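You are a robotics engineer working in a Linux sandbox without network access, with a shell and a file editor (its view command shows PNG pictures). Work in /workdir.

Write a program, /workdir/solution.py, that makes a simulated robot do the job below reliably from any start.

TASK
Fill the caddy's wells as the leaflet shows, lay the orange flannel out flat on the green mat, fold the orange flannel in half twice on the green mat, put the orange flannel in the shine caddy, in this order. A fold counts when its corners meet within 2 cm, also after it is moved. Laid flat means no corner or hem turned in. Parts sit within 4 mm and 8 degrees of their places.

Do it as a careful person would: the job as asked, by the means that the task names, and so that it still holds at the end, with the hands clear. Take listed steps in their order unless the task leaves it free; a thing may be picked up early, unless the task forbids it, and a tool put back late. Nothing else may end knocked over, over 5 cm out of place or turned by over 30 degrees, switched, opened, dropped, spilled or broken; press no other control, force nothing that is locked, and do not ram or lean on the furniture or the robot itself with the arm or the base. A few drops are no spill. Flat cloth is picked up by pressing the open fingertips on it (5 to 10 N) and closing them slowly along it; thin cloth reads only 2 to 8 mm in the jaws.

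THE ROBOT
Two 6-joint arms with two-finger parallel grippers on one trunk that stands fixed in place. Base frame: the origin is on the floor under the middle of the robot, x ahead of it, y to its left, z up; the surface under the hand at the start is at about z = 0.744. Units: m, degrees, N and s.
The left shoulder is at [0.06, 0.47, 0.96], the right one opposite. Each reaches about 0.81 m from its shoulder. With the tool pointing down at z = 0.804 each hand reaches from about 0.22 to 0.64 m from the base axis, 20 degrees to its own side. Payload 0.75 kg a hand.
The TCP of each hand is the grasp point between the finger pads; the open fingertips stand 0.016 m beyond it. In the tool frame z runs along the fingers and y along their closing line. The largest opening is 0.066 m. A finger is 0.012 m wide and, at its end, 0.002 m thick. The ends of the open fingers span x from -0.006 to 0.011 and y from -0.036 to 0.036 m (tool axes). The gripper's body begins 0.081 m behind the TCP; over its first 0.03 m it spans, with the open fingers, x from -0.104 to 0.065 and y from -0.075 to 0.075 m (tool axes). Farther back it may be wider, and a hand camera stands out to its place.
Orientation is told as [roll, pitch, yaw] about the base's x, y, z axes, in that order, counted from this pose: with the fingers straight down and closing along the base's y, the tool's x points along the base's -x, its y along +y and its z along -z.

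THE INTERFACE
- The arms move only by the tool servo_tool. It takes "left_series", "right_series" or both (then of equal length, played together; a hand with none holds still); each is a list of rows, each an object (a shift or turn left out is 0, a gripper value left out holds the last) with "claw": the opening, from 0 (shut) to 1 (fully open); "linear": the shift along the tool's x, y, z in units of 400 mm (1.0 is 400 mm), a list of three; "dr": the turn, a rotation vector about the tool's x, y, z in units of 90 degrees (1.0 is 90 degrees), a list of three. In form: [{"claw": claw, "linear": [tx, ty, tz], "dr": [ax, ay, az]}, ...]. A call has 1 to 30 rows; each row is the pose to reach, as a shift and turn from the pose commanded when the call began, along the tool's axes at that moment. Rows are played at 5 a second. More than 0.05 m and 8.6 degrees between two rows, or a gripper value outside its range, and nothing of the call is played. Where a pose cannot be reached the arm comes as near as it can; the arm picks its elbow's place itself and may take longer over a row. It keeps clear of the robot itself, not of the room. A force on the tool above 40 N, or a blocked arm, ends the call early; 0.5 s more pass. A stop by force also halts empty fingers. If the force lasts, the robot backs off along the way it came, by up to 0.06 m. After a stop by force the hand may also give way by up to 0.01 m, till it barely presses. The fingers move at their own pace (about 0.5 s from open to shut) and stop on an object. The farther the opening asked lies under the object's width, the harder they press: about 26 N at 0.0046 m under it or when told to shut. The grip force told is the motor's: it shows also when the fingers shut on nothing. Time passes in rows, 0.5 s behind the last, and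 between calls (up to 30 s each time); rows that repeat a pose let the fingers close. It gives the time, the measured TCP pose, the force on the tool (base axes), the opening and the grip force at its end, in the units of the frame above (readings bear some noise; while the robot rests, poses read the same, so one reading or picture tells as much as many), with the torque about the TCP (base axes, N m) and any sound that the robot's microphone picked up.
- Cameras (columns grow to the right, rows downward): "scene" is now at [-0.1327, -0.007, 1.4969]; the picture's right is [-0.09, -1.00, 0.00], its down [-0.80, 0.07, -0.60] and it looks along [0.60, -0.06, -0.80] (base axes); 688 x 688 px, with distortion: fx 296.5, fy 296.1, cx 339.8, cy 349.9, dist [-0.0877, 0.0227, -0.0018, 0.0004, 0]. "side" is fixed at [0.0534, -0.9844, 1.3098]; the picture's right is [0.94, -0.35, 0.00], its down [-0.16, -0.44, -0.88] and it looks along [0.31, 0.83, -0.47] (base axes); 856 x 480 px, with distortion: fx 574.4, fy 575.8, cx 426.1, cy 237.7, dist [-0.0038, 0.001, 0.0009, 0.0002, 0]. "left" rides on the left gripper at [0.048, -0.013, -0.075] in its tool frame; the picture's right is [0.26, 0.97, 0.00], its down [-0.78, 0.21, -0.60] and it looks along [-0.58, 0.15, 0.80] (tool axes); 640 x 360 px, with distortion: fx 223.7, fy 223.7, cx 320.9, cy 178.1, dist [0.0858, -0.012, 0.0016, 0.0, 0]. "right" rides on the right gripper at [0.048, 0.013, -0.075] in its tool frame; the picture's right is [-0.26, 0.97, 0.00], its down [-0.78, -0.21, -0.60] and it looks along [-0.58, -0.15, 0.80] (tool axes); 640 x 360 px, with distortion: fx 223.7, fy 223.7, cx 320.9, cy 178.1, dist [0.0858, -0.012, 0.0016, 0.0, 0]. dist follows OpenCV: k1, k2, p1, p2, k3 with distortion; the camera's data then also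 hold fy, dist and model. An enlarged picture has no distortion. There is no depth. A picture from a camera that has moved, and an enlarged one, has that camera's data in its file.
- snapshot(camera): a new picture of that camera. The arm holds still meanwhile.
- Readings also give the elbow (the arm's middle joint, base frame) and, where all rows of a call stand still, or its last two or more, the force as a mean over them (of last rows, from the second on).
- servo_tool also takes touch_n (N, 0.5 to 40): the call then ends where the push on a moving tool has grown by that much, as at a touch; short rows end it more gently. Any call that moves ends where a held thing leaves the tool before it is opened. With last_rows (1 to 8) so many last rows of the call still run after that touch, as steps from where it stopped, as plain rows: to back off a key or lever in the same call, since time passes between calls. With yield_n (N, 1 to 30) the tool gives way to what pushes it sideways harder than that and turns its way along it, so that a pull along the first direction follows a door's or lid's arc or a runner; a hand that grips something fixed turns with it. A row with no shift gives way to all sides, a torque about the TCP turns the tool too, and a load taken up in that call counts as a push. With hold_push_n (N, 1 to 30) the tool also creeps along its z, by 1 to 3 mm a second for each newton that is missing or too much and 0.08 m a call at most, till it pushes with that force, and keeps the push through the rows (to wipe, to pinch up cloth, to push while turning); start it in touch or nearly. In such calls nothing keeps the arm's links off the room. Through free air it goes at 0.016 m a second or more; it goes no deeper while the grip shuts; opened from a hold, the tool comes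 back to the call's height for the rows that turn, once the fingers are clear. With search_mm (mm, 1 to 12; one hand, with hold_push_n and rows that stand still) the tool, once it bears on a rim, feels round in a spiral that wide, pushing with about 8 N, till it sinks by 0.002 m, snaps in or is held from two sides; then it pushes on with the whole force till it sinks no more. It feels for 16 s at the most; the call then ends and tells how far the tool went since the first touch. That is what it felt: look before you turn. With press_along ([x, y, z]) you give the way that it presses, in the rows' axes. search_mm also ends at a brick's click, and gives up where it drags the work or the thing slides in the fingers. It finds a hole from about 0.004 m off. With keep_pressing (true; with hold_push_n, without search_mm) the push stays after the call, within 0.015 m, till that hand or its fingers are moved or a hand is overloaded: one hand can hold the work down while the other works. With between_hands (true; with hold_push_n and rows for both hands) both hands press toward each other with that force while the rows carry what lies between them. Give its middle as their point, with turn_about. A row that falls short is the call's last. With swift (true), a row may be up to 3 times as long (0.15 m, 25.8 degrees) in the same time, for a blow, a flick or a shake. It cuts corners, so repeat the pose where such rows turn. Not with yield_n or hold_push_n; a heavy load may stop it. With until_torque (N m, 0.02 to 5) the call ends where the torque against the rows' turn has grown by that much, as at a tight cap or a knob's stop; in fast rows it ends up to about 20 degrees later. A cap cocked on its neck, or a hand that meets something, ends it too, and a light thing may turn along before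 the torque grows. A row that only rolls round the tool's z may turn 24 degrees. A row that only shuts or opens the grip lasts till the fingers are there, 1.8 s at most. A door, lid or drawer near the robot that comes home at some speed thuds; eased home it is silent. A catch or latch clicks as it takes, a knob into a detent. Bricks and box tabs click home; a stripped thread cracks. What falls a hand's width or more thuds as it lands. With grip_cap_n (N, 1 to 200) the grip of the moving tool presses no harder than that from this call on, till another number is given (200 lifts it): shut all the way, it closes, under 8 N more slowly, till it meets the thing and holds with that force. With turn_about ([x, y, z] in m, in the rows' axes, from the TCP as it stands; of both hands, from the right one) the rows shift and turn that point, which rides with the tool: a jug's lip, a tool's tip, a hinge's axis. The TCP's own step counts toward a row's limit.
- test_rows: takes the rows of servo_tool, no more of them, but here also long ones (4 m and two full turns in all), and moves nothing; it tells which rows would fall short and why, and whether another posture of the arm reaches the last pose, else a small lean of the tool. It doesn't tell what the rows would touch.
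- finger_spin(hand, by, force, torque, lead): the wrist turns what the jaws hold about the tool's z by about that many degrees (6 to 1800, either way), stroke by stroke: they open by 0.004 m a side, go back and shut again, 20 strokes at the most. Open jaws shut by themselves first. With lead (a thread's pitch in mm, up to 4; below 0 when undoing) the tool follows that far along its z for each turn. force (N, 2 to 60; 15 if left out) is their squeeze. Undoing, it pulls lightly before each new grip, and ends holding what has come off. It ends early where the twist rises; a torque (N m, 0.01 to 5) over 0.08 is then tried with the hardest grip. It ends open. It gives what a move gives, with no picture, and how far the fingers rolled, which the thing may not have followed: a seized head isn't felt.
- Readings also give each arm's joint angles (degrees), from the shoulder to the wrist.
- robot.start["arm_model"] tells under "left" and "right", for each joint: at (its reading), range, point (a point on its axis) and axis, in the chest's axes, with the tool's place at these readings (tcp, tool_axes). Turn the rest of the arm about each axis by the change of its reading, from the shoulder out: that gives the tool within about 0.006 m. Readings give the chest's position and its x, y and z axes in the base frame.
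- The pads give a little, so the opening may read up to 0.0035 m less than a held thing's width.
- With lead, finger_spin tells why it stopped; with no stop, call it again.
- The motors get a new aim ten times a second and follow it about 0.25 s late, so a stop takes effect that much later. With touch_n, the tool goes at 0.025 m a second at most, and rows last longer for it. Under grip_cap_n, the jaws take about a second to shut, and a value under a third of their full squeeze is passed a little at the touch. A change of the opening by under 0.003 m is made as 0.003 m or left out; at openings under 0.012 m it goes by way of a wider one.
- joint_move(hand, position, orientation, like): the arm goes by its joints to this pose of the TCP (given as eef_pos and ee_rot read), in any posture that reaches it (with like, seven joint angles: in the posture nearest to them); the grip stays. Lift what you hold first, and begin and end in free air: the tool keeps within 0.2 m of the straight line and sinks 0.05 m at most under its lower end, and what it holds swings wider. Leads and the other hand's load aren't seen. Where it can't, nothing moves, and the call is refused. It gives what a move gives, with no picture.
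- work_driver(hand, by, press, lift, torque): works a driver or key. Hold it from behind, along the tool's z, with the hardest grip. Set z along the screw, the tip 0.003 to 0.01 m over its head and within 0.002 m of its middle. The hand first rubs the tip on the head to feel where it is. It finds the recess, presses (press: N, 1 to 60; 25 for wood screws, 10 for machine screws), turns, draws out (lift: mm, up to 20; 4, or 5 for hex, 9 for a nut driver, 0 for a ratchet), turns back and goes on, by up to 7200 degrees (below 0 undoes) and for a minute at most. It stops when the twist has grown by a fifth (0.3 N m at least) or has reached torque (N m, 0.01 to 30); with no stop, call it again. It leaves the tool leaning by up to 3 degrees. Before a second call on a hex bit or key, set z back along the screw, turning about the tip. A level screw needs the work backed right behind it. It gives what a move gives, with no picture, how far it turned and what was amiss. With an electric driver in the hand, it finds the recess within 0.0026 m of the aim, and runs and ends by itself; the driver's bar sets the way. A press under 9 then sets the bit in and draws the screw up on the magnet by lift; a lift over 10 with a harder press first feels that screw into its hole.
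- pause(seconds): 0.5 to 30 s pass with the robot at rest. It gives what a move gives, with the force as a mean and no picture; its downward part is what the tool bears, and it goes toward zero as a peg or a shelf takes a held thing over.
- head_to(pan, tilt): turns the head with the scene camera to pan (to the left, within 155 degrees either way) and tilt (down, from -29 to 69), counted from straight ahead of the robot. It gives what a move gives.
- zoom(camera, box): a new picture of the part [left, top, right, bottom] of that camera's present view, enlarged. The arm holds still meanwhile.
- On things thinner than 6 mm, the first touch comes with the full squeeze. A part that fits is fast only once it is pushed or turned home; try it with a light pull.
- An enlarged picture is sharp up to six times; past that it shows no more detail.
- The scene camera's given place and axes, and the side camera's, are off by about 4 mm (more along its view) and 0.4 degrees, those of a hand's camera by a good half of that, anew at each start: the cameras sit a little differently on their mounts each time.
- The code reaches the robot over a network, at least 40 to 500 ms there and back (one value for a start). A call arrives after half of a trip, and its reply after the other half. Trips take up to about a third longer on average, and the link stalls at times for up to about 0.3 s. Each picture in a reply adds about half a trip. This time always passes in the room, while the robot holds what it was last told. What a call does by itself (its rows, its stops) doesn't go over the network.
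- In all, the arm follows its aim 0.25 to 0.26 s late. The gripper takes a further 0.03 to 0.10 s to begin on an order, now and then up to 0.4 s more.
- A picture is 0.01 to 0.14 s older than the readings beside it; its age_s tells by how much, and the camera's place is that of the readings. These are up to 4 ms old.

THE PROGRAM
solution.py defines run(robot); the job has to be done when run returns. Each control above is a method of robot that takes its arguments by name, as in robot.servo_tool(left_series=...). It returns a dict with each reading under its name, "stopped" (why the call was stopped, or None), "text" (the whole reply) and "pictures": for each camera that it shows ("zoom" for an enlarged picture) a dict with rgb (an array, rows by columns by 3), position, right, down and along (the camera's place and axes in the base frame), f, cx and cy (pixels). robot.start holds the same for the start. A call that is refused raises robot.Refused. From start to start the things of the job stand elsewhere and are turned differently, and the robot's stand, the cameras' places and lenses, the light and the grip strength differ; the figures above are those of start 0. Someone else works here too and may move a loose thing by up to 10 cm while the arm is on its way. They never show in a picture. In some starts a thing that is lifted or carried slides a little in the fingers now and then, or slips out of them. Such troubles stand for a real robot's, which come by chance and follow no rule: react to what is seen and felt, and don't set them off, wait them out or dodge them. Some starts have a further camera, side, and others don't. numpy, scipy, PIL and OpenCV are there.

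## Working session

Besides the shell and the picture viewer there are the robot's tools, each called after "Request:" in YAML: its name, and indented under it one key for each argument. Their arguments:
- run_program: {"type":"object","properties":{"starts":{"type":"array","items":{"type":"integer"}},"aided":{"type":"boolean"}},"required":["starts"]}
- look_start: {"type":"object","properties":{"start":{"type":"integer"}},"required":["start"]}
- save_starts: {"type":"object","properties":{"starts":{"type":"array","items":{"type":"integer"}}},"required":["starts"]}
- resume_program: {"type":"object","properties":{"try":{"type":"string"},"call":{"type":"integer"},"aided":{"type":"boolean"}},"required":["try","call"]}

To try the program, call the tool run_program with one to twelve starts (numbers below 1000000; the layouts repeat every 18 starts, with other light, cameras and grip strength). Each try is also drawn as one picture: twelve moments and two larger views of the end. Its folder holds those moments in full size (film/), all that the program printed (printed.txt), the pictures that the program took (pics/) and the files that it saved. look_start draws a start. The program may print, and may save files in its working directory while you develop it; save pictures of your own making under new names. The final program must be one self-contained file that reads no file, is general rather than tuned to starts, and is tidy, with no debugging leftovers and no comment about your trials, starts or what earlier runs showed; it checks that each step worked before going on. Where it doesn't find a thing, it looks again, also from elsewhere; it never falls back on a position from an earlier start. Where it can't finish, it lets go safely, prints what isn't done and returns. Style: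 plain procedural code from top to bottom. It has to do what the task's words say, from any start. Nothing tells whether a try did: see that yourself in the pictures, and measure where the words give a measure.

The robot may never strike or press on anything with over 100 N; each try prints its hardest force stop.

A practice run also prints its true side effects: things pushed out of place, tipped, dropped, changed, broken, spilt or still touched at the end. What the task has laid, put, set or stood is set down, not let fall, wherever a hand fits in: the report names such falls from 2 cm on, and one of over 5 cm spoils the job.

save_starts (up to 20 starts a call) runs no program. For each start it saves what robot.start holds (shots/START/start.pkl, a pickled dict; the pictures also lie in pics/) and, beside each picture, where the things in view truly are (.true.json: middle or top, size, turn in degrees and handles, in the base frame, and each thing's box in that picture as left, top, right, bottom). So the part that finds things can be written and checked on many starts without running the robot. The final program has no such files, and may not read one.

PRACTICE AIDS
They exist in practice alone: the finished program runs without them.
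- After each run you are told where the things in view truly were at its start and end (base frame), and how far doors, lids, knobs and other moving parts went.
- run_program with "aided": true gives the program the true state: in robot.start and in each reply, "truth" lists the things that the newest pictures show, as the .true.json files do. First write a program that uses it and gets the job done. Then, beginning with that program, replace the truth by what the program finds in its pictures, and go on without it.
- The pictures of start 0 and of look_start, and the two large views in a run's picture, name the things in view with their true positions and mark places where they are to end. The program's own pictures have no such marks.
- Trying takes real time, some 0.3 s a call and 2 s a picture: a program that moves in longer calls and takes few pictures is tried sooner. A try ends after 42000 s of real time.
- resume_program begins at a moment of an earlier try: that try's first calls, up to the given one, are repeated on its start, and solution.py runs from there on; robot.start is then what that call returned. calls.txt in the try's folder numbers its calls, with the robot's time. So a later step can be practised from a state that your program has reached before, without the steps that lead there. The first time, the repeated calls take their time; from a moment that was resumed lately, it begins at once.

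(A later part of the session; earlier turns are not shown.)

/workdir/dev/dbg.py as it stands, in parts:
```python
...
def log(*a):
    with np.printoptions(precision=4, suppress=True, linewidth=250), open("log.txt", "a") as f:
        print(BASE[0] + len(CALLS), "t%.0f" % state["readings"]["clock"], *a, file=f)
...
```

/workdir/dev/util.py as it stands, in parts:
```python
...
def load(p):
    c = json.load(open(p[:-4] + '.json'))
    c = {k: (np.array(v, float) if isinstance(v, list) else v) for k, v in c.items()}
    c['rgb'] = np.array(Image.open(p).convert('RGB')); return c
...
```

```bash
cd /workdir && cat dev/10_core.py dev/25_hands.py
```

```text
"""Fills the shine caddy, lays the flannel flat, folds it twice and puts it in the caddy."""
import itertools
import math

import cv2
import numpy as np
from scipy.ndimage import gaussian_filter1d, maximum_filter1d
from scipy.optimize import least_squares
from scipy.spatial.transform import Rotation

# ---------------------------------------------------------------- the robot

HANDS = ("left", "right")
SIDE = {"left": 1.0, "right": -1.0}
SHOULDER = {hand: np.array([0.06, 0.47 * SIDE[hand], 0.96]) for hand in HANDS}
UPPER_ARM, FOREARM, WRIST_TO_TCP = 0.3058, 0.300, 0.1997
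TIP = 0.016  # the fingertips beyond the TCP
FULL_OPENING = 0.066
JOINT_LOW = np.radians([-170, -85, 14, -150, 12, -165])
JOINT_HIGH = np.radians([170, 79.5, 160, 150, 120, 165])
JOINT_FRICTION = np.array([0.0031, 0.0139, 0.0120, 0.0032, 0.0041, 0.0071])  # rad of command lost to friction
JOINT_SOFTNESS = np.array([0.0, 0.029, 0.030, 0.045, 0.045, 0.056])  # rad of sag per unit of gravity load
JOINT_STIFFNESS = np.array([50.0, 300.0, 250.0, 12.0, 42.0, 12.0])  # N m for each rad
FINGERTIP = np.array([0.003, 0.0, TIP])  # midway between the ends of the fingers, in tool axes
PLATFORM_X, PLATFORM_Z = 0.18, 0.83  # front edge and top of the robot's stand
UP = np.array([0.0, 0.0, 1.0])
FINGERS_DOWN = np.diag([-1.0, 1.0, -1.0])

# What the program knows: the robot, its last readings, its calibration and the places of things.
state = {}


class Trouble(Exception):
    """A step could not be done."""


# ---------------------------------------------------------------- geometry

def unit(v):
    return v / max(np.linalg.norm(v), 1e-12)


def turn(vector):
    return Rotation.from_rotvec(vector).as_matrix()


def turn_between(start, end):
    """The rotation vector, in base axes, that takes one set of axes to another."""
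    return Rotation.from_matrix(end @ start.T).as_rotvec()


def at_height(point, z):
    return np.array([point[0], point[1], z])


def heading(angle):
    return np.array([math.cos(angle), math.sin(angle), 0.0])


def bearing(vector):
    return math.atan2(vector[1], vector[0])


def wrapped(angle, period=2 * math.pi):
    return (angle + period / 2) % period - period / 2


def from_frame(frame, points):
    """Base coordinates of points given in a level frame (x, y, yaw)."""
    return np.asarray(points, float) @ turn(UP * frame[2]).T + [frame[0], frame[1], 0.0]


def to_frame(frame, points):
    return (np.asarray(points, float) - [frame[0], frame[1], 0.0]) @ turn(UP * frame[2])


# ---------------------------------------------------------------- kinematics

def joints_of(hand, position, axes):
    """The six joint angles that give a TCP pose, with the elbow up."""
    reach = position - WRIST_TO_TCP * axes[:, 2] - SHOULDER[hand]
    out, length = unit(at_height(reach, 0.0)), np.linalg.norm(reach)
    across = np.array([-out[1], out[0], 0.0])
    cosine = (UPPER_ARM ** 2 + length ** 2 - FOREARM ** 2) / (2 * UPPER_ARM * length)
    rise = math.atan2(reach[2], reach @ out) + math.acos(min(cosine, 1.0))
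    forearm = unit(reach - UPPER_ARM * (math.cos(rise) * out + math.sin(rise) * UP))
    hinge = unit(np.cross(forearm, axes[:, 2]))
    return np.array([
        bearing(out), math.pi / 2 - rise, rise - math.atan2(forearm[2], forearm @ out),
        math.atan2(np.cross(across, hinge) @ forearm, across @ hinge),
        math.acos(np.clip(forearm @ axes[:, 2], -1, 1)),
        math.atan2(np.cross(hinge, axes[:, 1]) @ axes[:, 2], hinge @ axes[:, 1])])


def arm_shape(hand, q):
    """Elbow, wrist, wrist hinge axis and tool axes for six joint angles."""
    out = heading(q[0])
    across = np.array([-out[1], out[0], 0.0])
    elbow = SHOULDER[hand] + UPPER_ARM * (math.sin(q[1]) * out + math.cos(q[1]) * UP)
    forearm = math.sin(q[1] + q[2]) * out + math.cos(q[1] + q[2]) * UP
    hinge = math.cos(q[3]) * across + math.sin(q[3]) * np.cross(forearm, across)
    z = math.cos(q[4]) * forearm + math.sin(q[4]) * np.cross(hinge, forearm)
    y = math.cos(q[5]) * hinge + math.sin(q[5]) * np.cross(z, hinge)
    return elbow, elbow + FOREARM * forearm, hinge, np.array([np.cross(y, z), y, z]).T


def pose_of(hand, q):
    _, wrist, _, axes = arm_shape(hand, q)
    return wrist + WRIST_TO_TCP * axes[:, 2], axes


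def gravity_load(hand, q):
    """The pull of the arm's weight on each joint, as a lever length."""
    elbow, wrist, hinge, axes = arm_shape(hand, q)
    tcp = wrist + WRIST_TO_TCP * axes[:, 2]
    out, shoulder = heading(q[0]), SHOULDER[hand]
    hand_moment = np.cross(tcp - wrist - 0.04 * axes[:, 0], -UP)
    return np.array([0.0, (elbow + tcp - 2 * shoulder) @ out, (0.7 * wrist + 0.3 * tcp - elbow) @ out,
                     hand_moment @ unit(wrist - elbow), hand_moment @ hinge, hand_moment @ axes[:, 2]])


def joint_error(hand, q, errors):
    """How far the joints truly stand beyond their readings."""
    load = gravity_load(hand, q)
    return errors[:6] + errors[6:12] * load + errors[12:18] * np.tanh(load / 0.01)


def true_pose(hand, q, errors):
    position, axes = pose_of(hand, q + joint_error(hand, q, errors))
    return position + errors[18:21] + axes @ errors[21:24], axes


def readings_for(hand, position, axes):
    """The joint readings at which the tool truly has this pose."""
    errors = state["errors"][hand]
    q = joints_of(hand, position - errors[18:21] - axes @ errors[21:24], axes)
    return q - joint_error(hand, q - errors[:6], errors)


def within_reach(hand, position, axes):
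    q = readings_for(hand, position, axes)
    return bool(np.all(q > JOINT_LOW) and np.all(q < JOINT_HIGH))


def tool_axes(facing, lean=np.zeros(3)):
    """Fingers down with the camera looking along a bearing, then the tips swung toward lean (rad)."""
    return turn(np.cross(lean, UP)) @ turn(UP * facing) @ FINGERS_DOWN


def attitude(axes):
    """The facing and the lean of these tool axes."""
    lean = math.acos(min(-axes[2, 2], 1.0)) * unit(at_height(axes[:, 2], 0.0))
    return bearing(turn(np.cross(UP, lean)) @ -axes[:, 0]), lean


def outward(hand, position):
    return unit(at_height(position - SHOULDER[hand], 0.0))


# ---------------------------------------------------------------- moving

def command(name, **arguments):
    reply = getattr(state["robot"], name)(**arguments)
    if "left_eef_pos" in reply:
        state["readings"] = reply
    return reply


def read_pose(hand):
    readings = state["readings"]
    axes = Rotation.from_euler("xyz", readings[hand + "_ee_rot"], degrees=True).as_matrix() @ FINGERS_DOWN
    return np.array(readings[hand + "_eef_pos"]), axes


def read_joints(hand):
    return joints_of(hand, *read_pose(hand))


def hand_pose(hand):
    """Where the tool truly is."""
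    return true_pose(hand, read_joints(hand), state["errors"][hand])


def opening(hand):
    return state["readings"][hand + "_grip_width"]


def give(hand, q):
    """How far each joint gives way for each newton that pushes the fingertips up."""
    heights = [(position + axes @ FINGERTIP)[2] for position, axes in (pose_of(hand, q + step) for step in 1e-5 * np.eye(7, 6))]
    return (np.array(heights[:6]) - heights[6]) / 1e-5 / JOINT_STIFFNESS


def motor_aim(hand, q, going):
    """The pose to command so that the soft joints, going this way, come to rest at readings q."""
    aim = q - JOINT_SOFTNESS * gravity_load(hand, q) + JOINT_FRICTION * going + state["trim"][hand]
    return pose_of(hand, aim - state["push"][hand] * give(hand, q) if state["push"][hand] else aim)


def play(aims, claws=None, **options):
    """Plays lists of commanded poses, for one hand or both, in one call."""
    series = {}
    for hand, poses in aims.items():
        origin, frame = state["aim"][hand]
        rows = [{"linear": (frame.T @ (position - origin) / 0.4).tolist(),
                 "dr": (frame.T @ turn_between(frame, axes) / (math.pi / 2)).tolist()} for position, axes in poses]
        for row, claw in zip(rows, (claws or {}).get(hand, [])):
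            row["claw"] = float(np.clip(claw, 0.0, 1.0))
        series[hand + "_series"] = rows
    reply = command("servo_tool", **series, **options)
    for hand, poses in aims.items():
        state["aim"][hand] = poses[-1]
        if reply["stopped"] or hand + " hand out of reach" in reply["text"]:
            take_stock(hand)
    return reply


def take_stock(hand):
    """Takes the pose that the readings tell as the goal, after a call that ended at a place of its own."""
    state["goal"][hand] = hand_pose(hand)
    state["going"][hand] = np.zeros(6)
    state["aim"][hand] = motor_aim(hand, read_joints(hand), 0.0)


def blend(hand, start, end, share, swing):
    """A pose between two others: on the straight line, or swinging round the shoulder.

    The wrist rolls the way that its range allows, which is not always the shorter one."""
    first, last = start[0] - SHOULDER[hand], end[0] - SHOULDER[hand]
    angle = wrapped(bearing(last) - bearing(first))
    (facing, lean), (end_facing, end_lean) = attitude(start[1]), attitude(end[1])
    roll = wrapped(end_facing - bearing(last)) - wrapped(facing - bearing(first))
    swung, whole = turn(UP * angle * share * swing), turn(-UP * angle * swing)
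    return (SHOULDER[hand] + swung @ (first + share * (whole @ last - first)),
            tool_axes(facing + share * (angle + roll), swung @ (lean + share * (whole @ end_lean - lean))))


def follow(paths, step=0.03, swing=False, jaws=None, widths=None, **options):
    """Takes the hands together through lists of true poses, at most step metres a row.

    With jaws, their opening changes evenly to that width on the way; widths gives an opening for each row."""
    aims = {hand: [] for hand in paths}
    for leg in range(len(next(iter(paths.values())))):
        ends = {hand: (state["goal"][hand], path[leg]) for hand, path in paths.items()}
        count = 1
        for hand, (start, end) in ends.items():
            middle = blend(hand, start, end, 0.5, swing)
            for a, b in ((start, middle), (middle, end)):
                count = max(count, math.ceil(2 * np.linalg.norm(b[0] - a[0]) / step - 1e-6),
                            math.ceil(2 * np.linalg.norm(turn_between(a[1], b[1])) / 0.11))
        for hand, (start, end) in ends.items():
            last = readings_for(hand, *start)
            for row in range(1, count + 1):
                q = readings_for(hand, *blend(hand, start, end, row / count, swing))
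                state["going"][hand] = np.clip(state["going"][hand] + (q - last) / 0.002, -1, 1)
                aims[hand].append(motor_aim(hand, q, state["going"][hand]))
                last = q
            state["goal"][hand] = end
    aims = short_rows(aims)
    rows = len(next(iter(aims.values())))
    claws = {} if jaws is None else {hand: claw_ramp(hand, jaws, rows) for hand in aims}
    if widths is not None:
        claws = {hand: np.r_[widths, [widths[-1]] * rows][:rows] / FULL_OPENING for hand in aims}
    for first in range(0, rows, 30):
        reply = play({hand: poses[first:first + 30] for hand, poses in aims.items()},
                     {hand: ramp[first:first + 30] for hand, ramp in claws.items()}, **options)
        if reply["stopped"]:
            break
    return reply


def claw_ramp(hand, width, rows):
    return np.linspace(opening(hand), width, rows + 1)[1:] / FULL_OPENING


def short_rows(aims):
    """Splits the rows that would be too long to be played."""
    split = {hand: [] for hand in aims}
    for row in range(len(next(iter(aims.values())))):
        ends = {hand: (poses[row - 1] if row else state["aim"][hand], poses[row]) for hand, poses in aims.items()}
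        count = math.ceil(max(max(np.linalg.norm(b[0] - a[0]) / 0.049, np.linalg.norm(turn_between(a[1], b[1])) / 0.147,
                                  1.0) for a, b in ends.values()))
        for hand, (start, end) in ends.items():
            split[hand] += [blend(hand, start, end, (k + 1) / count, False) for k in range(count)]
    return split


def move(hand, position, axes=None, **options):
    return follow({hand: [(position, state["goal"][hand][1] if axes is None else axes)]}, **options)


def settle(hands, tolerance=0.001, tries=4):
    """Nudges the joints until the hands rest at their goals."""
    for _ in range(tries):
        aims = {}
        for hand in hands:
            if np.linalg.norm(hand_pose(hand)[0] - state["goal"][hand][0]) > tolerance:
                wanted = readings_for(hand, *state["goal"][hand])
                miss = wanted - read_joints(hand)
                miss[np.abs(miss) < 0.0006] = 0.0
                reverse = miss * state["going"][hand] < 0
                state["trim"][hand] = np.clip(state["trim"][hand] + np.where(reverse, 0.5, 1.0) * miss, -0.04, 0.04)
                state["going"][hand] = np.where(miss != 0, np.sign(miss) * np.where(reverse, 0.7, 1.0),
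                                                state["going"][hand])
                aims[hand] = [motor_aim(hand, wanted, state["going"][hand])]
        if not aims:
            break
        play(short_rows(aims))


def set_jaws(widths, rows=1, **options):
    """Opens or closes the jaws of some hands to the given widths, over so many rows."""
    claws = {hand: claw_ramp(hand, width, rows) for hand, width in widths.items()}
    return play({hand: [state["aim"][hand]] * rows for hand in widths}, claws, **options)


def reset_aim(hand):
    """Commands the present goal outright, so that the commanded pose is known again. Only in free air."""
    state["trim"][hand] = np.zeros(6)
    position, axes = motor_aim(hand, readings_for(hand, *state["goal"][hand]), state["going"][hand])
    angles = Rotation.from_matrix(axes @ FINGERS_DOWN).as_euler("xyz", degrees=True)
    try:
        command("joint_move", hand=hand, position=position.tolist(), orientation=angles.tolist(),
                like=state["readings"][hand + "_joint angles"])
        state["aim"][hand] = (position, axes)
    except state["robot"].Refused:
        take_stock(hand)


def park(hands):
    """Lifts the hands and swings them aside, out of the scene camera's view of the bench."""
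    paths = {}
    for hand in hands:
        position, axes = state["goal"][hand]
        out = outward(hand, position)
        span = min((position - SHOULDER[hand]) @ out, 0.4)
        facing = math.radians(35) * SIDE[hand]
        rest = at_height(SHOULDER[hand] + 0.27 * heading(facing), 1.06)
        if np.linalg.norm(position - rest) > 0.08:
            paths[hand] = [(at_height(SHOULDER[hand] + span * out, 1.0), tool_axes(bearing(out))),
                           (rest, tool_axes(facing))]
    if paths:
        follow(paths, step=0.04, swing=True)


# ---------------------------------------------------------------- cameras

def camera_axes(view):
    return np.array([view["right"], view["down"], view["along"]]).T


def placed(view, position, axes):
    return dict(view, position=position, right=axes[:, 0], down=axes[:, 1], along=axes[:, 2])


def project(view, points):
    local = (np.asarray(points, float) - view["position"]) @ camera_axes(view)
    depth = np.maximum(local[..., 2], 1e-3)
    x, y = np.clip(local[..., 0] / depth, -2, 2), np.clip(local[..., 1] / depth, -2, 2)
    k1, k2, p1, p2, k3 = view.get("dist", np.zeros(5))
    r2 = x * x + y * y
    scale = 1 + r2 * (k1 + r2 * (k2 + r2 * k3))
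    u = x * scale + 2 * p1 * x * y + p2 * (r2 + 2 * x * x)
    v = y * scale + p1 * (r2 + 2 * y * y) + 2 * p2 * x * y
    return np.stack([view["f"] * u + view["cx"], view.get("fy", view["f"]) * v + view["cy"]], -1)


def sight_lines(view, pixels):
    matrix = np.array([[view["f"], 0, view["cx"]], [0, view.get("fy", view["f"]), view["cy"]], [0, 0, 1]])
    flat = cv2.undistortPoints(np.array(pixels, float).reshape(-1, 1, 2), matrix,
                               np.array(view.get("dist", np.zeros(5)), float))[:, 0]
    return np.c_[flat, np.ones(len(flat))] @ camera_axes(view).T


def on_level(view, pixels, z):
    """Where the lines of sight through pixels meet a level plane."""
    lines = sight_lines(view, pixels)
    return view["position"] + lines * ((z - view["position"][2]) / lines[:, 2])[:, None]


def sample(image, pixels):
    """Values of a picture at pixels; zero outside it."""
    shape = pixels.shape[:-1]
    flat = pixels.reshape(-1, 2).astype(np.float32)
    grid = np.resize(flat, (-(-max(len(flat), 1) // 1024), 1024, 2))
    values = cv2.remap(image, grid, None, cv2.INTER_LINEAR)
    return values.reshape((-1,) + image.shape[2:])[:len(flat)].reshape(shape + image.shape[2:])


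def level_grid(low, high, cell, z):
    xs, ys = np.meshgrid(np.arange(low[0], high[0], cell), np.arange(low[1], high[1], cell), indexing="ij")
    return np.stack([xs, ys, np.full_like(xs, z)], -1)


def corrected_scene(view, errors):
    return placed(view, view["position"] + errors[:3], turn(errors[3:6]) @ camera_axes(view))


def scene_view():
    view = command("snapshot", camera="scene")["pictures"]["scene"]
    state["lens"] = view
    return corrected_scene(view, state["scene errors"])


def scene_zoom(points):
    """An enlarged picture from the scene camera that holds these points."""
    pixels = project(corrected_scene(state["lens"], state["scene errors"]), points)
    size = np.array(state["lens"]["rgb"].shape[1::-1], float)
    half = min(max(np.ptp(pixels, axis=0).max() / 2, size[0] / 12), size.min() / 2)
    middle = np.clip((pixels.min(0) + pixels.max(0)) / 2, half, size - half)
    view = command("zoom", camera="scene", box=np.r_[middle - half, middle + half].tolist())["pictures"]["zoom"]
    return corrected_scene(view, state["scene errors"])


def corrected_hand(view, errors):
    position, axes = true_pose(view["hand"], view["joints"], errors)
    mount, mount_axes = state["mount"][view["hand"]]
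    mount, mount_axes = mount + errors[24:27], turn(errors[27:30]) @ mount_axes
    return dict(placed(view, position + axes @ mount, axes @ mount_axes), mount=(mount, mount_axes),
                tool=(position, axes))


def in_tool_frame(view):
    return placed(view, *view["mount"])


def hand_view(hand, box=None):
    """A picture from a hand's camera, or an enlarged part of it."""
    if box is None:
        view = command("snapshot", camera=hand)["pictures"][hand]
    else:
        view = command("zoom", camera=hand, box=[float(v) for v in box])["pictures"]["zoom"]
    mount, mount_axes = state["mount"][hand]
    axes = Rotation.from_matrix(camera_axes(view) @ mount_axes.T).as_matrix()
    view = dict(view, hand=hand, opening=opening(hand), joints=joints_of(hand, view["position"] - axes @ mount, axes))
    return corrected_hand(view, state["errors"][hand])


def begin(robot):
    state.update(robot=robot, readings=robot.start, lens=robot.start["pictures"]["scene"], goal={}, going={}, aim={},
                 mount={}, errors={hand: np.zeros(30) for hand in HANDS}, trim={hand: np.zeros(6) for hand in HANDS})
    state["scene errors"], state["push"] = np.zeros(6), {hand: 0.0 for hand in HANDS}
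    for hand in HANDS:
        view, (position, axes) = robot.start["pictures"][hand], read_pose(hand)
        state["mount"][hand] = (axes.T @ (view["position"] - position),
                                Rotation.from_matrix(axes.T @ camera_axes(view)).as_matrix())
        take_stock(hand)
        reset_aim(hand)



# ---------------------------------------------------------------- placing the fingertips

# Points that enclose the gripper's body, the housing on its front and the camera on its back, in tool axes.
HAND_HULL = np.array([[x, y, z] for x in (-0.035, 0.035) for y in (-0.075, 0.075) for z in (-0.075, -0.15)]
                     + [[x, y, z] for x, z in ((-0.104, -0.081), (-0.13, -0.11), (-0.11, -0.15), (0.068, -0.06))
                        for y in (-0.028, 0.028)])


def tips_at(point, axes):
    return point - axes @ FINGERTIP, axes


def tips_of(hand):
    position, axes = hand_pose(hand)
    return position + axes @ FINGERTIP


def shifted(pose, shift):
    return pose[0] + shift, pose[1]


def level(vector):
    return unit(at_height(vector, 0.0))


def other(hand):
    return HANDS[hand == "left"]


def surface_at(points):
    """The points on the bench, the mat or the caddy under or over these."""
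    points = np.array(points, float)
    in_caddy = to_frame(state["caddy"], points)[..., :2]
    on_mat = np.all(np.abs(to_frame(state["mat"], points)[..., :2]) < MAT_HALF + 0.01, -1)
    points[..., 2] = np.where(np.all(np.abs(in_caddy) < CADDY_HALF, -1),
                              np.where(in_caddy[..., 0] < DECK_BACK, DECK_Z, TRAY_Z), np.where(on_mat, MAT_Z, BENCH_Z))
    return points


def is_free(hand, position, axes, width=0.05):
    """Whether a pose is within reach, with a little to spare, and clear of bench, robot's stand and leaflet."""
    if not within_reach(hand, position + 0.012 * outward(hand, position) - 0.01 * UP, axes):
        return False
    fingers = [[x * (0.008 + 0.3 * rise), y * (width / 2 + 0.004 + 0.55 * rise), TIP - rise]
               for rise in np.arange(0.036, 0.08, 0.006) for x in (1, -1) for y in (1, -1)]
    shape = np.r_[HAND_HULL, fingers]
    aim = motor_aim(hand, readings_for(hand, position, axes), 0.0)
    hull = position + shape @ axes.T
    both = np.r_[hull, aim[0] + shape @ aim[1].T]
    beyond = to_frame(state["mat"], hull)[:, 0] - MAT_HALF - 0.5 * (hull[:, 2] - BENCH_Z)
    return bool(hull[:, 2].min() > MAT_Z + 0.006 and not np.any((both[:, 0] < PLATFORM_X) & (both[:, 2] < PLATFORM_Z + 0.005))
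                and not np.any((beyond > 0) & (hull[:, 2] < 1.03) & (hull[:, 1] < state["mat"][1] + 0.13)))


def leaning(hand, point, facing, toward, leans, tilt=np.zeros(3)):
    """The first free pose with the fingertips at a point, among those that lean toward a direction by these degrees."""
    for lean in leans:
        pose = tips_at(point, tool_axes(facing, np.radians(lean * toward + tilt)))
        if is_free(hand, *pose):
            return pose
    return None


def carrying(hand, point, facing, tilt=np.zeros(3), least=0):
    """A free pose with the fingertips at a point, or as near it as there is one, leaning no more than it must."""
    home = at_height(SHOULDER[hand] + 0.35 * heading(-0.7 * SIDE[hand]), max(point[2], 0.9))
    for share in np.linspace(0, 1, 41):
        place = point + share * (home - point)
        pose = (leaning(hand, place, facing, outward(hand, place), range(least, 75, 2), tilt)
                or leaning(hand, place, facing, -heading(0), range(3, 31, 3), tilt))
        if pose is not None:
            return pose
    raise Trouble("a place is out of reach")


def apart(poses):
    """Whether the two hands are clear of each other in these poses."""
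    hulls = [poses[hand][0] + HAND_HULL @ poses[hand][1].T for hand in HANDS]
    ways = np.array([heading(angle) + slope * UP for angle in np.arange(0, 6.3, 0.1) for slope in (-0.4, -0.2, 0, 0.2, 0.4)]).T
    return bool(np.any((hulls[0] @ ways).min(0) > (hulls[1] @ ways).max(0)))


def go(poses, shift=np.zeros(3), **options):
    return follow({hand: [shifted(pose, shift)] for hand, pose in poses.items()}, **options)


def goals(hands):
    return {hand: state["goal"][hand] for hand in hands}


def approach(poses, height=0.07):
    """Brings hands from where they are to a height over their poses, keeping well above the bench."""
    paths = {}
    for hand, pose in poses.items():
        above = shifted(pose, height * UP)
        on_way = blend(hand, state["goal"][hand], above, 0.6, True)
        paths[hand] = [(at_height(on_way[0], max(on_way[0][2], 0.93)), on_way[1]), above]
    follow(paths, step=0.045, swing=True)


def push_down(hands, push):
    """The options of a call in which the hands press straight down."""
    down = np.zeros(3)
    for hand in hands:
        high, low = (pose_of(hand, readings_for(hand, *shifted(state["goal"][hand], z * UP))) for z in (0.0, -0.01))
        down += unit(low[0] - high[0]) @ state["aim"][hand][1]
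    return {"hold_push_n": push, "press_along": unit(down).tolist()}


def pitched(facing, pitch):
    return tool_axes(facing, pitch * heading(facing))


def facing_of(hand):
    return attitude(state["goal"][hand][1])[0]


def held_point(hand):
    position, axes = state["goal"][hand]
    return position + axes @ FINGERTIP
```

```bash
cd /workdir && cat dev/35_flannel.py dev/50_flatten.py dev/dbg.py dev/e22.py dev/sh.sh dev/build.sh
```

```text
# ---------------------------------------------------------------- seeing the flannel

FLANNEL = 0.27  # the length of its sides
FIRST_STRIPE = 0.06  # how far from a corner the first red stripe crosses each hem
CLOTH_Z = 0.745
CELL = 0.001


def map_flannel(view, low, high, cell=CELL):
    """Maps of the flannel from above, or None. Its warmth is about 1.3 where it faces the camera, less on folds."""
    grid = level_grid(low, high, cell, CLOTH_Z)
    red, green, blue = np.moveaxis(sample(log_colours(view, 0.6), project(view, grid)), -1, 0)
    warmth = np.where(red > 0, red - blue - state["bench"][0] + state["bench"][2], 0)
    over_caddy = np.all(np.abs(to_frame(state["caddy"], grid)[..., :2] - [0.008, -0.008]) < CADDY_HALF + 0.012 + cell, -1)
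    cores = patches(opened(warmth > 0.9, 3), 0.0004 / cell ** 2)
    near = cv2.distanceTransform(np.uint8(~np.any(cores, 0)), cv2.DIST_L2, 3) * cell < 0.012 if cores else False
    found = patches(near & (warmth > np.where(over_caddy, 0.9, 0.4)), 0.008 / cell ** 2)
    if not found:
        return None
    redness = red - green - 0.39 * warmth
    return {"grid": grid, "warmth": warmth, "stripes": redness - np.median(redness[found[0]]), "mask": filled(found[0])}


def outline_of(flannel):
    """The outline as evenly spaced points, anticlockwise from above."""
    rows = max(cv2.findContours(flannel["mask"].astype(np.uint8), cv2.RETR_EXTERNAL, cv2.CHAIN_APPROX_NONE)[0], key=len)
    points = gaussian_filter1d(flannel["grid"][rows[:, 0, 1], rows[:, 0, 0]], 0.8, axis=0, mode="wrap")
    if cv2.contourArea(points[:, :2].astype(np.float32), True) < 0:
        points = points[::-1]
    points = np.r_[points, points[:1]]
    run = np.r_[0, np.cumsum(np.linalg.norm(np.diff(points, axis=0), axis=1))]
    return np.stack([np.interp(np.arange(0, run[-1], CELL), run, points[:, k]) for k in range(3)], -1)


def mapped(flannel, name, points):
    """Values of one of the flannel's maps at points."""
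    cells = (np.asarray(points) - flannel["grid"][0, 0])[..., 1::-1] / CELL
    return sample(flannel[name].astype(np.float32), cells)


def fit_line(points):
    """The middle and direction of points along a line, and how far they stray from it."""
    middle = points.mean(0)
    _, spreads, directions = np.linalg.svd(points - middle, full_matrices=False)
    return middle, directions[0] * np.sign(directions[0] @ (points[-1] - points[0])), spreads[1] / len(points) ** 0.5


def first_stripe(flannel, leg, side):
    """How far along a stretch of the outline the first stripe meets it."""
    inward = side * np.cross(UP, leg[8:] - leg[:-8]) / (8 * CELL)
    redness = np.mean([mapped(flannel, "stripes", leg[4:-4] + inset * inward) for inset in (0.003, 0.005, 0.007)], 0)
    hits = np.flatnonzero((redness > 0.07) & (redness == maximum_filter1d(redness, 9)))
    return (hits[0] + 4) * CELL if len(hits) else math.inf


def stripe_depths(flannel, start, end):
    """How far to the left of a line a stripe runs along it, near its start, its middle and its end."""
    depths = np.arange(0.018, 0.095, CELL)
    lines = start + np.linspace(0.04, 0.96, 60)[:, None, None] * (end - start) + depths[:, None] * np.cross(UP, unit(end - start))
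    redness = np.median(mapped(flannel, "stripes", lines).reshape(3, 20, -1), 1)
    return depths[gaussian_filter1d(redness, 1.5, axis=1).argmax(1)]


def find_tips(flannel):
    """The points where the outline juts out, each with its two legs and how much it looks like a flat corner."""
    outline = flannel["outline"]
    bends = sum(np.arctan2(np.cross(outline - np.roll(outline, span, 0), np.roll(outline, -span, 0) - outline)[:, 2],
                           ((outline - np.roll(outline, span, 0)) * (np.roll(outline, -span, 0) - outline)).sum(1))
                for span in (4, 10, 20)) / 3
    tips = []
    for index in np.flatnonzero((bends == maximum_filter1d(bends, 41, mode="wrap")) & (bends > 0.5)):
        around = np.roll(outline, -index, 0)
        legs = [around[:85], np.r_[around[:1], around[:-85:-1]]]
        lines = [fit_line(leg[3:40]) for leg in legs]
        inward = unit(np.cross(UP, lines[0][1] - lines[1][1]))
        angle = math.acos(np.clip(lines[0][1] @ lines[1][1], -1, 1))
        fan = np.array([around[0] + reach * turn(UP * angle * share) @ inward
                        for reach in np.arange(0.008, 0.04, 0.003) for share in np.linspace(-0.3, 0.3, 7)])
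        marks = {"angle": angle, "stray": max(line[2] for line in lines), "spread": mapped(flannel, "warmth", fan).std(),
                 "first": first_stripe(flannel, legs[0], 1), "second": first_stripe(flannel, legs[1], -1)}
        stripes = np.mean([1 / (1 + ((marks[k] - FIRST_STRIPE) / 0.012) ** 2) if marks[k] < 1 else 0.25
                           for k in ("first", "second")])
        shape = 1 / (1 + (((angle - math.pi / 2) / 0.3) ** 2 + (marks["stray"] / 0.001) ** 2
                          + (marks["spread"] / 0.08) ** 2) / 4)
        half = np.clip(angle, 1.4, 2.0) / 2
        tips.append({"point": around[0], "inward": inward, "legs": [turn(UP * sign * half) @ inward for sign in (-1, 1)],
                     "corner": stripes ** 2 * (0.5 + 0.5 * shape) * 0.8 + 0.2 * shape, "marks": marks})
    return tips


def fit_box(outline):
    """The corners where the four straight sides of an outline meet: far left, near left, near right, far right."""
    yaw = wrapped(math.radians(cv2.minAreaRect(outline[:, :2].astype(np.float32))[2]), math.pi / 2)
    local = to_frame((0, 0, yaw), outline)
    low, high = local.min(0), local.max(0)
    sides = []
    for axis, bound in ((0, high), (1, high), (0, low), (1, low)):
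        share = (local[:, 1 - axis] - low[1 - axis]) / (high - low)[1 - axis]
        side = outline[(np.abs(local[:, axis] - bound[axis]) < 0.4 * (high - low)[axis]) & (np.abs(share - 0.5) < 0.36)]
        if len(side) < 10:
            return from_frame((0, 0, yaw), [[high[0], high[1], CLOTH_Z], [low[0], high[1], CLOTH_Z],
                                            [low[0], low[1], CLOTH_Z], [high[0], low[1], CLOTH_Z]])
        dx, dy, x, y = cv2.fitLine(side[:, :2].astype(np.float32) / CELL, cv2.DIST_HUBER, 0, 0.01, 0.01).ravel()
        sides.append(np.cross([x * CELL, y * CELL, 1.0], [dx, dy, 0.0]))
    meets = np.cross(sides, np.roll(sides, -1, 0))
    return np.c_[meets[:, :2] / meets[:, 2:], [CLOTH_Z] * 4]


def describe(flannel):
    flannel["outline"] = outline_of(flannel)
    flannel["middle"] = flannel["grid"][flannel["mask"]].mean(0)
    flannel["area"] = flannel["mask"].sum() * CELL ** 2
    flannel["tips"] = find_tips(flannel)
    flannel["box"] = box = fit_box(flannel["outline"])
    flannel["sides"] = np.linalg.norm(box - np.roll(box, 1, 0), axis=1)
    flannel["gaps"] = np.linalg.norm(flannel["outline"] - box[:, None], axis=2).min(1)
    return flannel


def look_at_flannel():
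    """Finds the flannel in a wide view and maps it from an enlarged one. The hands must be out of the way."""
    for attempt in range(3):
        view = scene_view()
        state["bench"] = bench_seen(view)
        rough = map_flannel(view, BENCH_LOW, BENCH_HIGH, 0.003)
        if rough is not None:
            points = rough["grid"][rough["mask"]]
            low, high = points.min(0) - 0.025, points.max(0) + 0.025
            flannel = map_flannel(scene_zoom(corners_of(np.r_[(low + high)[:2] / 2, 0], (high - low) / 2, CLOTH_Z)),
                                  low, high)
            if flannel is not None:
                return describe(flannel)
    raise Trouble("the flannel was not found")


# ---------------------------------------------------------------- laying the flannel flat

DIAGONAL = FLANNEL * math.sqrt(2)
BEAK = 0.034  # how far inside a corner it is pinched, across its diagonal
BEAK_WIDTH = 0.04
UPRIGHT = {hand: 0 for hand in HANDS}
LEFT = np.array([0.0, 1.0, 0.0])


def work_place():
    """The frame on the mat where the flannel is laid: as near the middle between the arms as the mat allows."""
    wanted = to_frame(state["mat"], [0.39, 0.0, 0.0])
    return np.r_[from_frame(state["mat"], np.clip(wanted, -0.025, 0.025))[:2], state["mat"][2]]


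def lane():
    """A point between the arms, clear of the caddy and of the bench's edge."""
    return np.array([max(state["mat"][0] - 0.08, 0.34), max(state["mat"][1] + 0.01, 0.0), MAT_Z])


def is_flat(flannel):
    return flannel["gaps"].max() < 0.009 and flannel["sides"].min() > 0.955 * FLANNEL and flannel["area"] > 0.95 * FLANNEL ** 2


def lies_on_mat(flannel):
    return np.abs(to_frame(state["mat"], flannel["box"])[:, :2]).max() < MAT_HALF


def tip_grip(hand, tip, depth=BEAK, slants=(0, 15, -15, 30, -30, 45, -45, 60, -60)):
    """A pose that raises a ridge along the middle of a tip, or as nearly along it as the arm allows, or None."""
    point = tip["point"] + depth * tip["inward"]
    if np.all(np.abs(to_frame(state["caddy"], point)[:2]) < CADDY_HALF + 0.03):
        return None
    for slant, pitch in itertools.product(slants, (0, 12, 24)):
        facing = bearing(tip["inward"]) + math.radians(slant)
        pose = pressing(hand, point, facing, pitch) if abs(wrapped(facing - bearing(outward(hand, point)))) < 2.6 else None
        if pose is not None and apart({hand: pose, other(hand): state["goal"][other(hand)]}):
            return pose
    return None


def take(hand, tip, pose):
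    """Pinches a tip, moving inward as the jaws gather the cloth. False if they stay empty."""
    approach({hand: pose})
    state["slant"][hand] = wrapped(facing_of(hand) - bearing(tip["inward"]))
    return pinch({hand: pose}, {hand: STYLE["gather"] * tip["inward"]}, BEAK_WIDTH)


def put_down(hands):
    """Stands the hands on the bench where they are and smooths out the tips that they hold."""
    for pitch in (0, 12, 24):
        poses = {hand: pressing(hand, held_point(hand), facing_of(hand), pitch)
                 or tips_at(surface_at(held_point(hand)), state["goal"][hand][1]) for hand in hands}
        if apart({**goals(HANDS), **poses}):
            break
    unpinch(poses, {hand: -STYLE["ungather"] * heading(facing_of(hand) - state["slant"][hand]) for hand in hands}, BEAK_WIDTH + 0.008, 5.0)
    park(hands)


def trail(hand, end):
    """Lifts the held flannel till it hangs free and trails it to the left, so that a corner lies farthest behind."""
    point, start = held_point(hand), np.array([end[0], max(end[1] - 0.55, state["mat"][1] - 0.13), 0.0])
    facing = -math.pi / 2 + state["slant"][hand] if hand == "left" else math.pi / 2
    rolls = [wrapped(angle - bearing(outward(hand, place))) for angle, place in ((facing_of(hand), point), (facing, start))]
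    path = []
    for share, z in ((0.0, 0.86), (0.1, 1.0), (0.3, 1.12), (0.6, 1.13), (1.0, 1.11)):
        place = at_height(point + share * (start - point), z)
        path.append(carrying(hand, place, bearing(outward(hand, place)) + rolls[0] + share * (rolls[1] - rolls[0])))
    follow({hand: path}, step=0.035)
    peek([hand], "hang")
    follow({hand: [carrying(hand, at_height(start + share * (end - start), MAT_Z + height), facing)
                   for share, height in ((0.3, 0.3), (0.58, 0.23), (0.82, 0.11), (0.93, 0.035), (1.0, 0.012))]}, step=0.025)
    peek([hand], "laid")
    return holding([hand])


def side_by_side(middle, across, span, turns, pitches=UPRIGHT):
    """Poses of both hands, span apart on a line with a bearing, each turned from it by its own angle."""
    for least in range(0, 50, 6):
        poses = {hand: carrying(hand, middle + SIDE[hand] * span / 2 * heading(across), across + turns[hand],
                                pitches[hand] * heading(across + turns[hand]), least) for hand in HANDS}
        if apart(poses):
            break
    return poses


def follow_all(poses, step):
    follow({hand: [pair[hand] for pair in poses] for hand in poses[0]}, step=step)


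def stretch():
    """Lifts what both hands hold and draws it taut. Gives the span, and the hands' turns from the line between them."""
    middle, line = (held_point("left") + held_point("right")) / 2, held_point("left") - held_point("right")
    span, across, high = np.linalg.norm(line), bearing(line), at_height(lane(), 1.03)
    turns = {hand: facing_of(hand) - across for hand in HANDS}
    follow_all([side_by_side(middle + np.array([share, share, rise]) * (high - middle),
                              across + share * wrapped(math.pi / 2 - across), span - 0.01, turns)
                 for share, rise in ((0.0, 0.2), (0.1, 0.6), (0.4, 0.95), (0.7, 1.0), (1.0, 1.0))], 0.03)
    for span in np.arange(span + 0.005, DIAGONAL, 0.015):
        go(side_by_side(high, math.pi / 2, span, turns))
        reached = np.linalg.norm(tips_of("left") - tips_of("right"))
        log("STRETCH %.3f %.3f" % (span, reached), [opening(hand) for hand in HANDS])
        if reached < span - 0.01 or not holding(HANDS):
            break
    peek(HANDS, "hang")
    return reached, turns


def spread(end, way, length, span, turns):
    """Lays down what hangs this long from both hands, which go forward (way 1) or back (-1) and finish about end."""
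    ahead = way * heading(state["mat"][2])
    follow_all([side_by_side(end - short * ahead + height * UP, state["mat"][2] + math.pi / 2, span, turns)
                 for short, height in ((length + 0.08, length + 0.03), (length, length - 0.015), (0.07, 0.055),
                                       (0.025, 0.022), (0.0, 0.012))], 0.02)
    peek(HANDS, "laid")
    return holding(HANDS)


def next_corner(point, tip):
    """How likely a tip is the corner next to the one that is pinched at a point."""
    line = at_height(point - tip["point"], 0.0)
    angle = abs(wrapped(bearing(line) - bearing(tip["inward"])))
    return (tip["corner"] + 0.02) / (1 + ((np.linalg.norm(line) - 0.242) / 0.025) ** 4 + ((angle - 0.72) / 0.35) ** 4)


def first_tip(flannel):
    """The tip for the left hand to begin with, its grip, and whether the right hand can then take the next corner."""
    options = []
    for tip in flannel["tips"]:
        pose = tip_grip("left", tip)
        if pose is not None:
            point = tip["point"] + BEAK * tip["inward"]
            partner = max([next_corner(point, second) for second in flannel["tips"]
                           if unit(point - second["point"])[1] > 0.35 and tip_grip("right", second)], default=0.0)
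            paired = min(partner, tip["corner"]) > 0.18
            options.append((tip["corner"] + paired * (1 + partner) + np.linalg.norm(tip["point"] - flannel["middle"]),
                            tip, pose, paired))
    return max(options, key=lambda option: option[0], default=(0, None, None, False))[1:]


def second_tip(flannel, least):
    """The tip for the right hand and its grip: the next corner if it shows this well, else the farthest tip."""
    point = held_point("left")
    options = [(tip, tip_grip("right", tip)) for tip in flannel["tips"] if tip["point"][1] < point[1] - 0.06]
    return max([option for option in options if option[1] is not None], default=(None, None), key=lambda option: (
        max(next_corner(point, option[0]), least), np.linalg.norm(option[0]["point"] - point) + 0.03 * option[0]["corner"]))


def drag_over(hand, flannel, point):
    """Takes the reachable tip that is farthest from a point and trails the flannel by it."""
    for tip in sorted(flannel["tips"], key=lambda tip: -np.linalg.norm(tip["point"] - point) - 0.03 * tip["corner"]):
        pose = tip_grip(hand, tip)
        if pose is not None:
            return take(hand, tip, pose) and trail(hand, at_height(lane(), 0.0) * [1, 0, 0] + (0.33 if hand == "left" else 0.15) * LEFT)
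    return False


def open_out(flannel):
    """Gets two neighbouring corners into the hands and spreads the flannel by them.

    Where none show, a trailed flannel gives opposite corners, and spread by these it lies as a triangle."""
    tip, pose, paired = first_tip(flannel)
    log("FIRST", None if tip is None else (tip["point"], tip["corner"]), paired)
    if tip is None:
        drag_over("right", flannel, np.array([0.4, -1.0, 0.0]))
        return
    end = np.array([lane()[0], 0.33 + 0.4 * lane()[1], 0.0])
    if not take("left", tip, pose) or not (paired or trail("left", end)):
        return
    if not paired and tip["corner"] < 0.4:
        put_down(["left"])
        if not drag_over("left", seen("look drag")[0], end):
            return
    for least in (0.0 if paired else 0.3, 0.0):
        tip, pose = second_tip(seen("look held")[0], least)
        log("SECOND", None if tip is None else (tip["point"], tip["corner"], next_corner(held_point("left"), tip)))
        if tip is None or not take("right", tip, pose):
            return
        way = np.sign(np.cross(tip["inward"], held_point("right") - held_point("left"))[2])
        span, turns = stretch()
        if not holding(HANDS):
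            return
        if span < 0.255:
            spread(from_frame(work_place(), [way * 0.097, 0.0, MAT_Z]), way, FLANNEL - 0.03, span, turns)
            return
        if not spread(lane() + [0.09, 0.0, 0.0], 1, DIAGONAL / 2, span, turns):
            return
        put_down(["right"])


def release():
    """Lays down whatever the hands hold and clears them away."""
    held = [hand for hand in HANDS if holding([hand]) and opening(hand) < 0.015]
    if len(held) == 1 and held_point(held[0])[2] > MAT_Z + 0.06:
        park([other(held[0])])
        trail(held[0], np.array([lane()[0], 0.33 if held[0] == "left" else 0.15, 0.0]))
    if held:
        put_down(held)
    park(HANDS)


def lay_flat():
    state["slant"] = {hand: 0.0 for hand in HANDS}
    for count in range(STYLE["rounds"]):
        flannel = seen("look round%d" % count)[0]
        if is_flat(flannel) and not STYLE.get("again"):
            return flannel
        open_out(flannel)
        release()
    return seen("look last")[0]


import pickle, time, copy, base64, zlib
CALLS = []
VIEWS = []
MARKS = {}
BASE = [0]
_command = command
def command(name, **arguments):
    try:
        reply = _command(name, **arguments)
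    except state["robot"].Refused as e:
        log("REFUSED", name, str(e)[:200]); raise
    if reply.get("truth"):
        state.setdefault("truth", {}).update({t["name"]: t for t in reply["truth"]})
    CALLS.append((name, arguments, {k: v for k, v in reply.items() if k not in ("pictures",)}))
    if reply.get("stopped"): log("STOPPED", name, str(reply["stopped"])[:150])
    return reply
def _keep(f):
    def g(*a, **k):
        v = f(*a, **k); VIEWS.append((len(CALLS), dict({k: x for k, x in v.items() if k != "rgb"}, truth=dict(state.get("truth", {}))))); return v
    return g
hand_view, scene_zoom, scene_view = _keep(hand_view), _keep(scene_zoom), _keep(scene_view)
def log(*a):
    with np.printoptions(precision=4, suppress=True, linewidth=250), open("log.txt", "a") as f:
        print(BASE[0] + len(CALLS), "t%.0f" % state["readings"]["clock"], *a, file=f)
def thing(name):
    return state.get("truth", {}).get(name) or [t for t in state["robot"].start["truth"] if t["name"] == name][0]
def show(hand, tag=""):
    p, R = hand_pose(hand); g, G = state["goal"][hand]; r = state["readings"]
    log(tag, hand, p, "miss", np.round((p - g) * 1000, 1), np.round(np.degrees(turn_between(G, R)), 1), "F", r[hand + "_wrist_force"], "w", r[hand + "_grip_width"], r[hand + "_finger_force"])
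def _plain():
    s = {k: v for k, v in state.items() if k not in ("robot", "lens", "readings")}
    s["lens"] = dict({k: v for k, v in state["lens"].items() if k not in ("rgb", "colours")}, shape=state["lens"]["rgb"].shape)
    s["readings"] = {k: v for k, v in state["readings"].items() if k not in ("pictures", "text", "truth")}
    return copy.deepcopy(s)
def mark(name):
    MARKS[name] = (BASE[0] + len(CALLS), _plain()); log("MARK", name); dump()
def restore(robot):
    n, s = pickle.loads(zlib.decompress(base64.b64decode(SAVED)))
    BASE[0] = n; state["push"] = {h: 0.0 for h in HANDS}; state.update(s); state["robot"] = robot
    state["lens"]["rgb"] = np.zeros(state["lens"]["shape"], np.uint8)
    log("RESTORED", robot.start.get("clock"))
def dump():
    pickle.dump((CALLS, VIEWS, _plain()), open("log.pkl", "wb")); pickle.dump(MARKS, open("marks.pkl", "wb"))
def guarded(f):
    def run(robot):
        try:
            f(robot)
        except Exception:
            import traceback
            log(traceback.format_exc()); print(traceback.format_exc()[-400:])
        dump()
    return run
def prepare(robot):
    begin(robot)
    key = tuple(round(float(v), 2) for v in (state["lens"]["f"], state["lens"]["cx"]))
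    known = [v for k, v in pickle.loads(zlib.decompress(base64.b64decode(CACHE))).items() if k[-2:] == key]
    park(HANDS)
    if known:
        state.update(known[0])
        for hand in HANDS: state["goal"][hand] = hand_pose(hand)
        log("cached calibration")
    else:
        survey()
        for hand in HANDS:
            calibrate(hand); park([hand])
        mark("calibrated")
def cloth(tag=""):
    t = thing("orange flannel"); c = np.array(t["own_corners"])
    log("CLOTH", tag, t["lies_open"], t["own_corners"], "top", t["top_z"], "sides", np.linalg.norm(c - np.roll(c, 1, 0), axis=1))
    return c + np.r_[state["mat"][:2] - thing("green mat")["top"][:2], 0]
def look(tag, centre=None, r=0.22):
    m = state["mat"] if centre is None else centre
    scene_zoom(corners_of([m[0], m[1], 0], (r, r), MAT_Z if centre is None else centre[2]))
    return cloth(tag)
STYLE = {"roll": 3, "out": 0.028, "open": 0.04, "walk": (0.32, 0.87), "push": 11, "over": 0.02, "off": 0.0, "hem": 0.046, "jaws": 0.044, "far": 0.028, "near": 0.018, "pitch2": 38, "inset": 0.01, "pre": 1.5, "lower": 0.005, "way": 15, "stow": 0.03, "pitch": 10, "drag": 0.05, "tilt": 30, "gather": 0.015, "ungather": 0.025, "rounds": 4}
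PEEK = set()
def pairs(c): return np.round(1000 * np.sort([np.linalg.norm(a - b) for i, a in enumerate(c) for b in c[:i]]))
def seen(tag):
    f = look_at_flannel(); VIEWS[-1][1]["tag"] = tag
    c = cloth("%s area %.3f sides %s gaps %s" % (tag, f["area"] / FLANNEL ** 2, np.round(f["sides"] * 1000), np.round(f["gaps"] * 1000))); mark(tag)
    log("PAIRS", pairs(c))
    return f, c
def peek(hands, tag):
    for hand in hands:
        if tag in ("push", "shut", "up", "laid", "opened", "swept"):
            r = state["readings"]; g = state["goal"][hand]
            log("  ", tag, hand, tips_of(hand), "miss", np.round((hand_pose(hand)[0] - g[0]) * 1000, 1), "lean %.0f" % math.degrees(math.acos(min(-g[1][2, 2], 1))), "Fz", r[hand + "_wrist_force"][2], "w", r[hand + "_grip_width"], r[hand + "_finger_force"])
        if tag in PEEK and tag not in ("hang", "laid"): hand_view(hand, (140, 30, 500, 270)); VIEWS[-1][1]["tag"] = "s " + tag + " " + hand
    if tag in ("down", "opened") and "both" in PEEK:
        state["lens"] = state["lens"]; scene_zoom(corners_of([0.38, 0, 0], (0.01, 0.01), MAT_Z)); cloth(tag)
    if tag in PEEK and tag in ("hang", "laid"):
        m = np.mean([tips_of(h) for h in hands], 0); m[2] = (m[2] + MAT_Z) / 2
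        scene_zoom(corners_of([m[0], m[1], 0], (0.2, 0.2), m[2])); VIEWS[-1][1]["tag"] = "look " + tag; cloth(tag)

@guarded
def run(robot):
    restore(robot)
    f, c = seen("look")
    PEEK.update(["hang", "laid"])
    assert first_fold(f); park(HANDS)
    f, c = seen("look fold1")
    assert second_fold(f); park(HANDS)
    f, c = seen("look fold2")
#!/bin/bash
# sh.sh [cols] [exclude] : montage and log of the last run
cd /workdir; R=$(ls -d runs/* | tail -1); dev/both.sh $R ${1:-6} >/dev/null; grep -v -E "REFUSED|File|~|CLOTH  0|MARK|RESTORED${2:+|$2}" $R/log.txt | sed -E 's/ top [01].*//; s/area.*sides//; s/^[0-9]+ t[0-9]+ +//; s/\b0\.([0-9])/.\1/g; s/  +/ /g'
#!/bin/bash
# build.sh exp.py -> dev build with logging; build.sh -> final
cd /workdir
if [ -n "$1" ]; then cat dev/[1-8][0-9]_*.py dev/dbg.py "$@" > solution.py; else cat dev/[1-9][0-9]_*.py > solution.py; fi
python3 -m py_compile solution.py && wc -l solution.py; date
```

```bash
cd /workdir && cat > dev/t41.py <<'E'
import pickle,sys,glob,numpy as np
for r in sys.argv[1:]:
    C,V,S=pickle.load(open(glob.glob(f'runs/{r}*/log.pkl')[0],'rb'))
    for i,(n,a,rep) in enumerate(C):
        if rep.get('stopped'):
            print(r,i,rep['stopped'][:260])
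            for h in ('left','right'):
                s=a.get(h+'_series')
                if s: print('  ',h,len(s),'maxlin mm',400*np.abs([x['linear'] for x in s]).max(),'claws',np.round([66*x.get('claw',-1) for x in s],0), rep[h+'_grip_width'], rep[h+'_wrist_force'])
            if r==sys.argv[-1]: print(rep['text'][:700])
E
python3 dev/t41.py 055 057 058
```

```text
055 74 stopped in row 5 (right hand): the held thing left the tool; the commanded pose is now the measured one
   left 8 maxlin mm 0.0 claws [20. 20. 16. 16. 12. 12.  0.  0.] 0.0121 [1.5, -4.3, 0.0]
   right 8 maxlin mm 0.0 claws [20. 20. 16. 16. 12. 12.  0.  0.] 0.0122 [0.1, 1.6, 1.6]
055 83 stopped in row 14 (right hand): the force on the tool passed its limit at 40 N (the readings are from after the stop); the commanded pose is now the measured one
   left 24 maxlin mm 158.42909810957275 claws [-66 -66 -66 -66 -66 -66 -66 -66 -66 -66 -66 -66 -66 -66 -66 -66 -66 -66
 -66 -66 -66 -66 -66 -66] 0.0019 [4.3, -8.7, -3.3]
   right 24 maxlin mm 233.94870493736724 claws [-66 -66 -66 -66 -66 -66 -66 -66 -66 -66 -66 -66 -66 -66 -66 -66 -66 -66
 -66 -66 -66 -66 -66 -66] 0.002 [-9.3, -9.0, -3.5]
057 58 stopped in row 13 (right hand): the held thing left the tool; the commanded pose is now the measured one
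   left 16 maxlin mm 8.279294426850797e-10 claws [40. 40. 36. 36. 31. 31. 27. 27. 22. 22. 18. 18. 13. 13.  0.  0.] 0.0129 [-2.5, 3.2, 2.2]
   right 16 maxlin mm 9.188327338175161e-10 claws [40. 40. 36. 36. 31. 31. 27. 27. 22. 22. 18. 18. 13. 13.  0.  0.] 0.0138 [2.2, 1.5, 2.5]
058 37 stopped in row 6 (right hand): the held thing left the tool; the commanded pose is now the measured one
   left 16 maxlin mm 0.0 claws [40. 40. 36. 36. 31. 31. 27. 27. 22. 22. 18. 18. 13. 13.  0.  0.] 0.0309 [-0.2, -1.2, 1.3]
   right 16 maxlin mm 0.0 claws [40. 40. 36. 36. 31. 31. 27. 27. 22. 22. 18. 18. 13. 13.  0.  0.] 0.0296 [-6.3, -5.5, 2.2]
clock: 758.8
left_eef_pos: [0.3357, -0.0645, 0.7688]
left_ee_rot: [-4.5, -37.8, 0.8]
left_wrist_force: [-0.2, -1.2, 1.3]
left_mean force: [2.59, 0.28, 16.48]
left_ft_torque: [-0.08, 0.07, 0.0]
left_grip_width: 0.0309
left_finger_force: 0.1
left_joint angles: [73.6, 56.5, 0.0, 63.6, -45.2, 53.0, 98.7]
left_elbow: [0.14, 0.1989, 1.076]
right_eef_pos: [0.4347, -0.0668, 0.7645]
right_ee_rot: [0.9, 0.9, -0.7]
right_wrist_force: [-6.3, -5.5, 2.2]
right_mean force: [-3.67, -3.0, 13.02]
right_ft_torque: [0.09, -0.03, -0.03]
right_grip_width: 0.0296
right_finger_force: 0.5
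right_joint angles: [46.6, 53.8, 0.0, 60.7, 1.5, 65.4, 46.7]
right_elbow: [0.25, -0.2678, 1.0888]
left joints allow a turn about 
```

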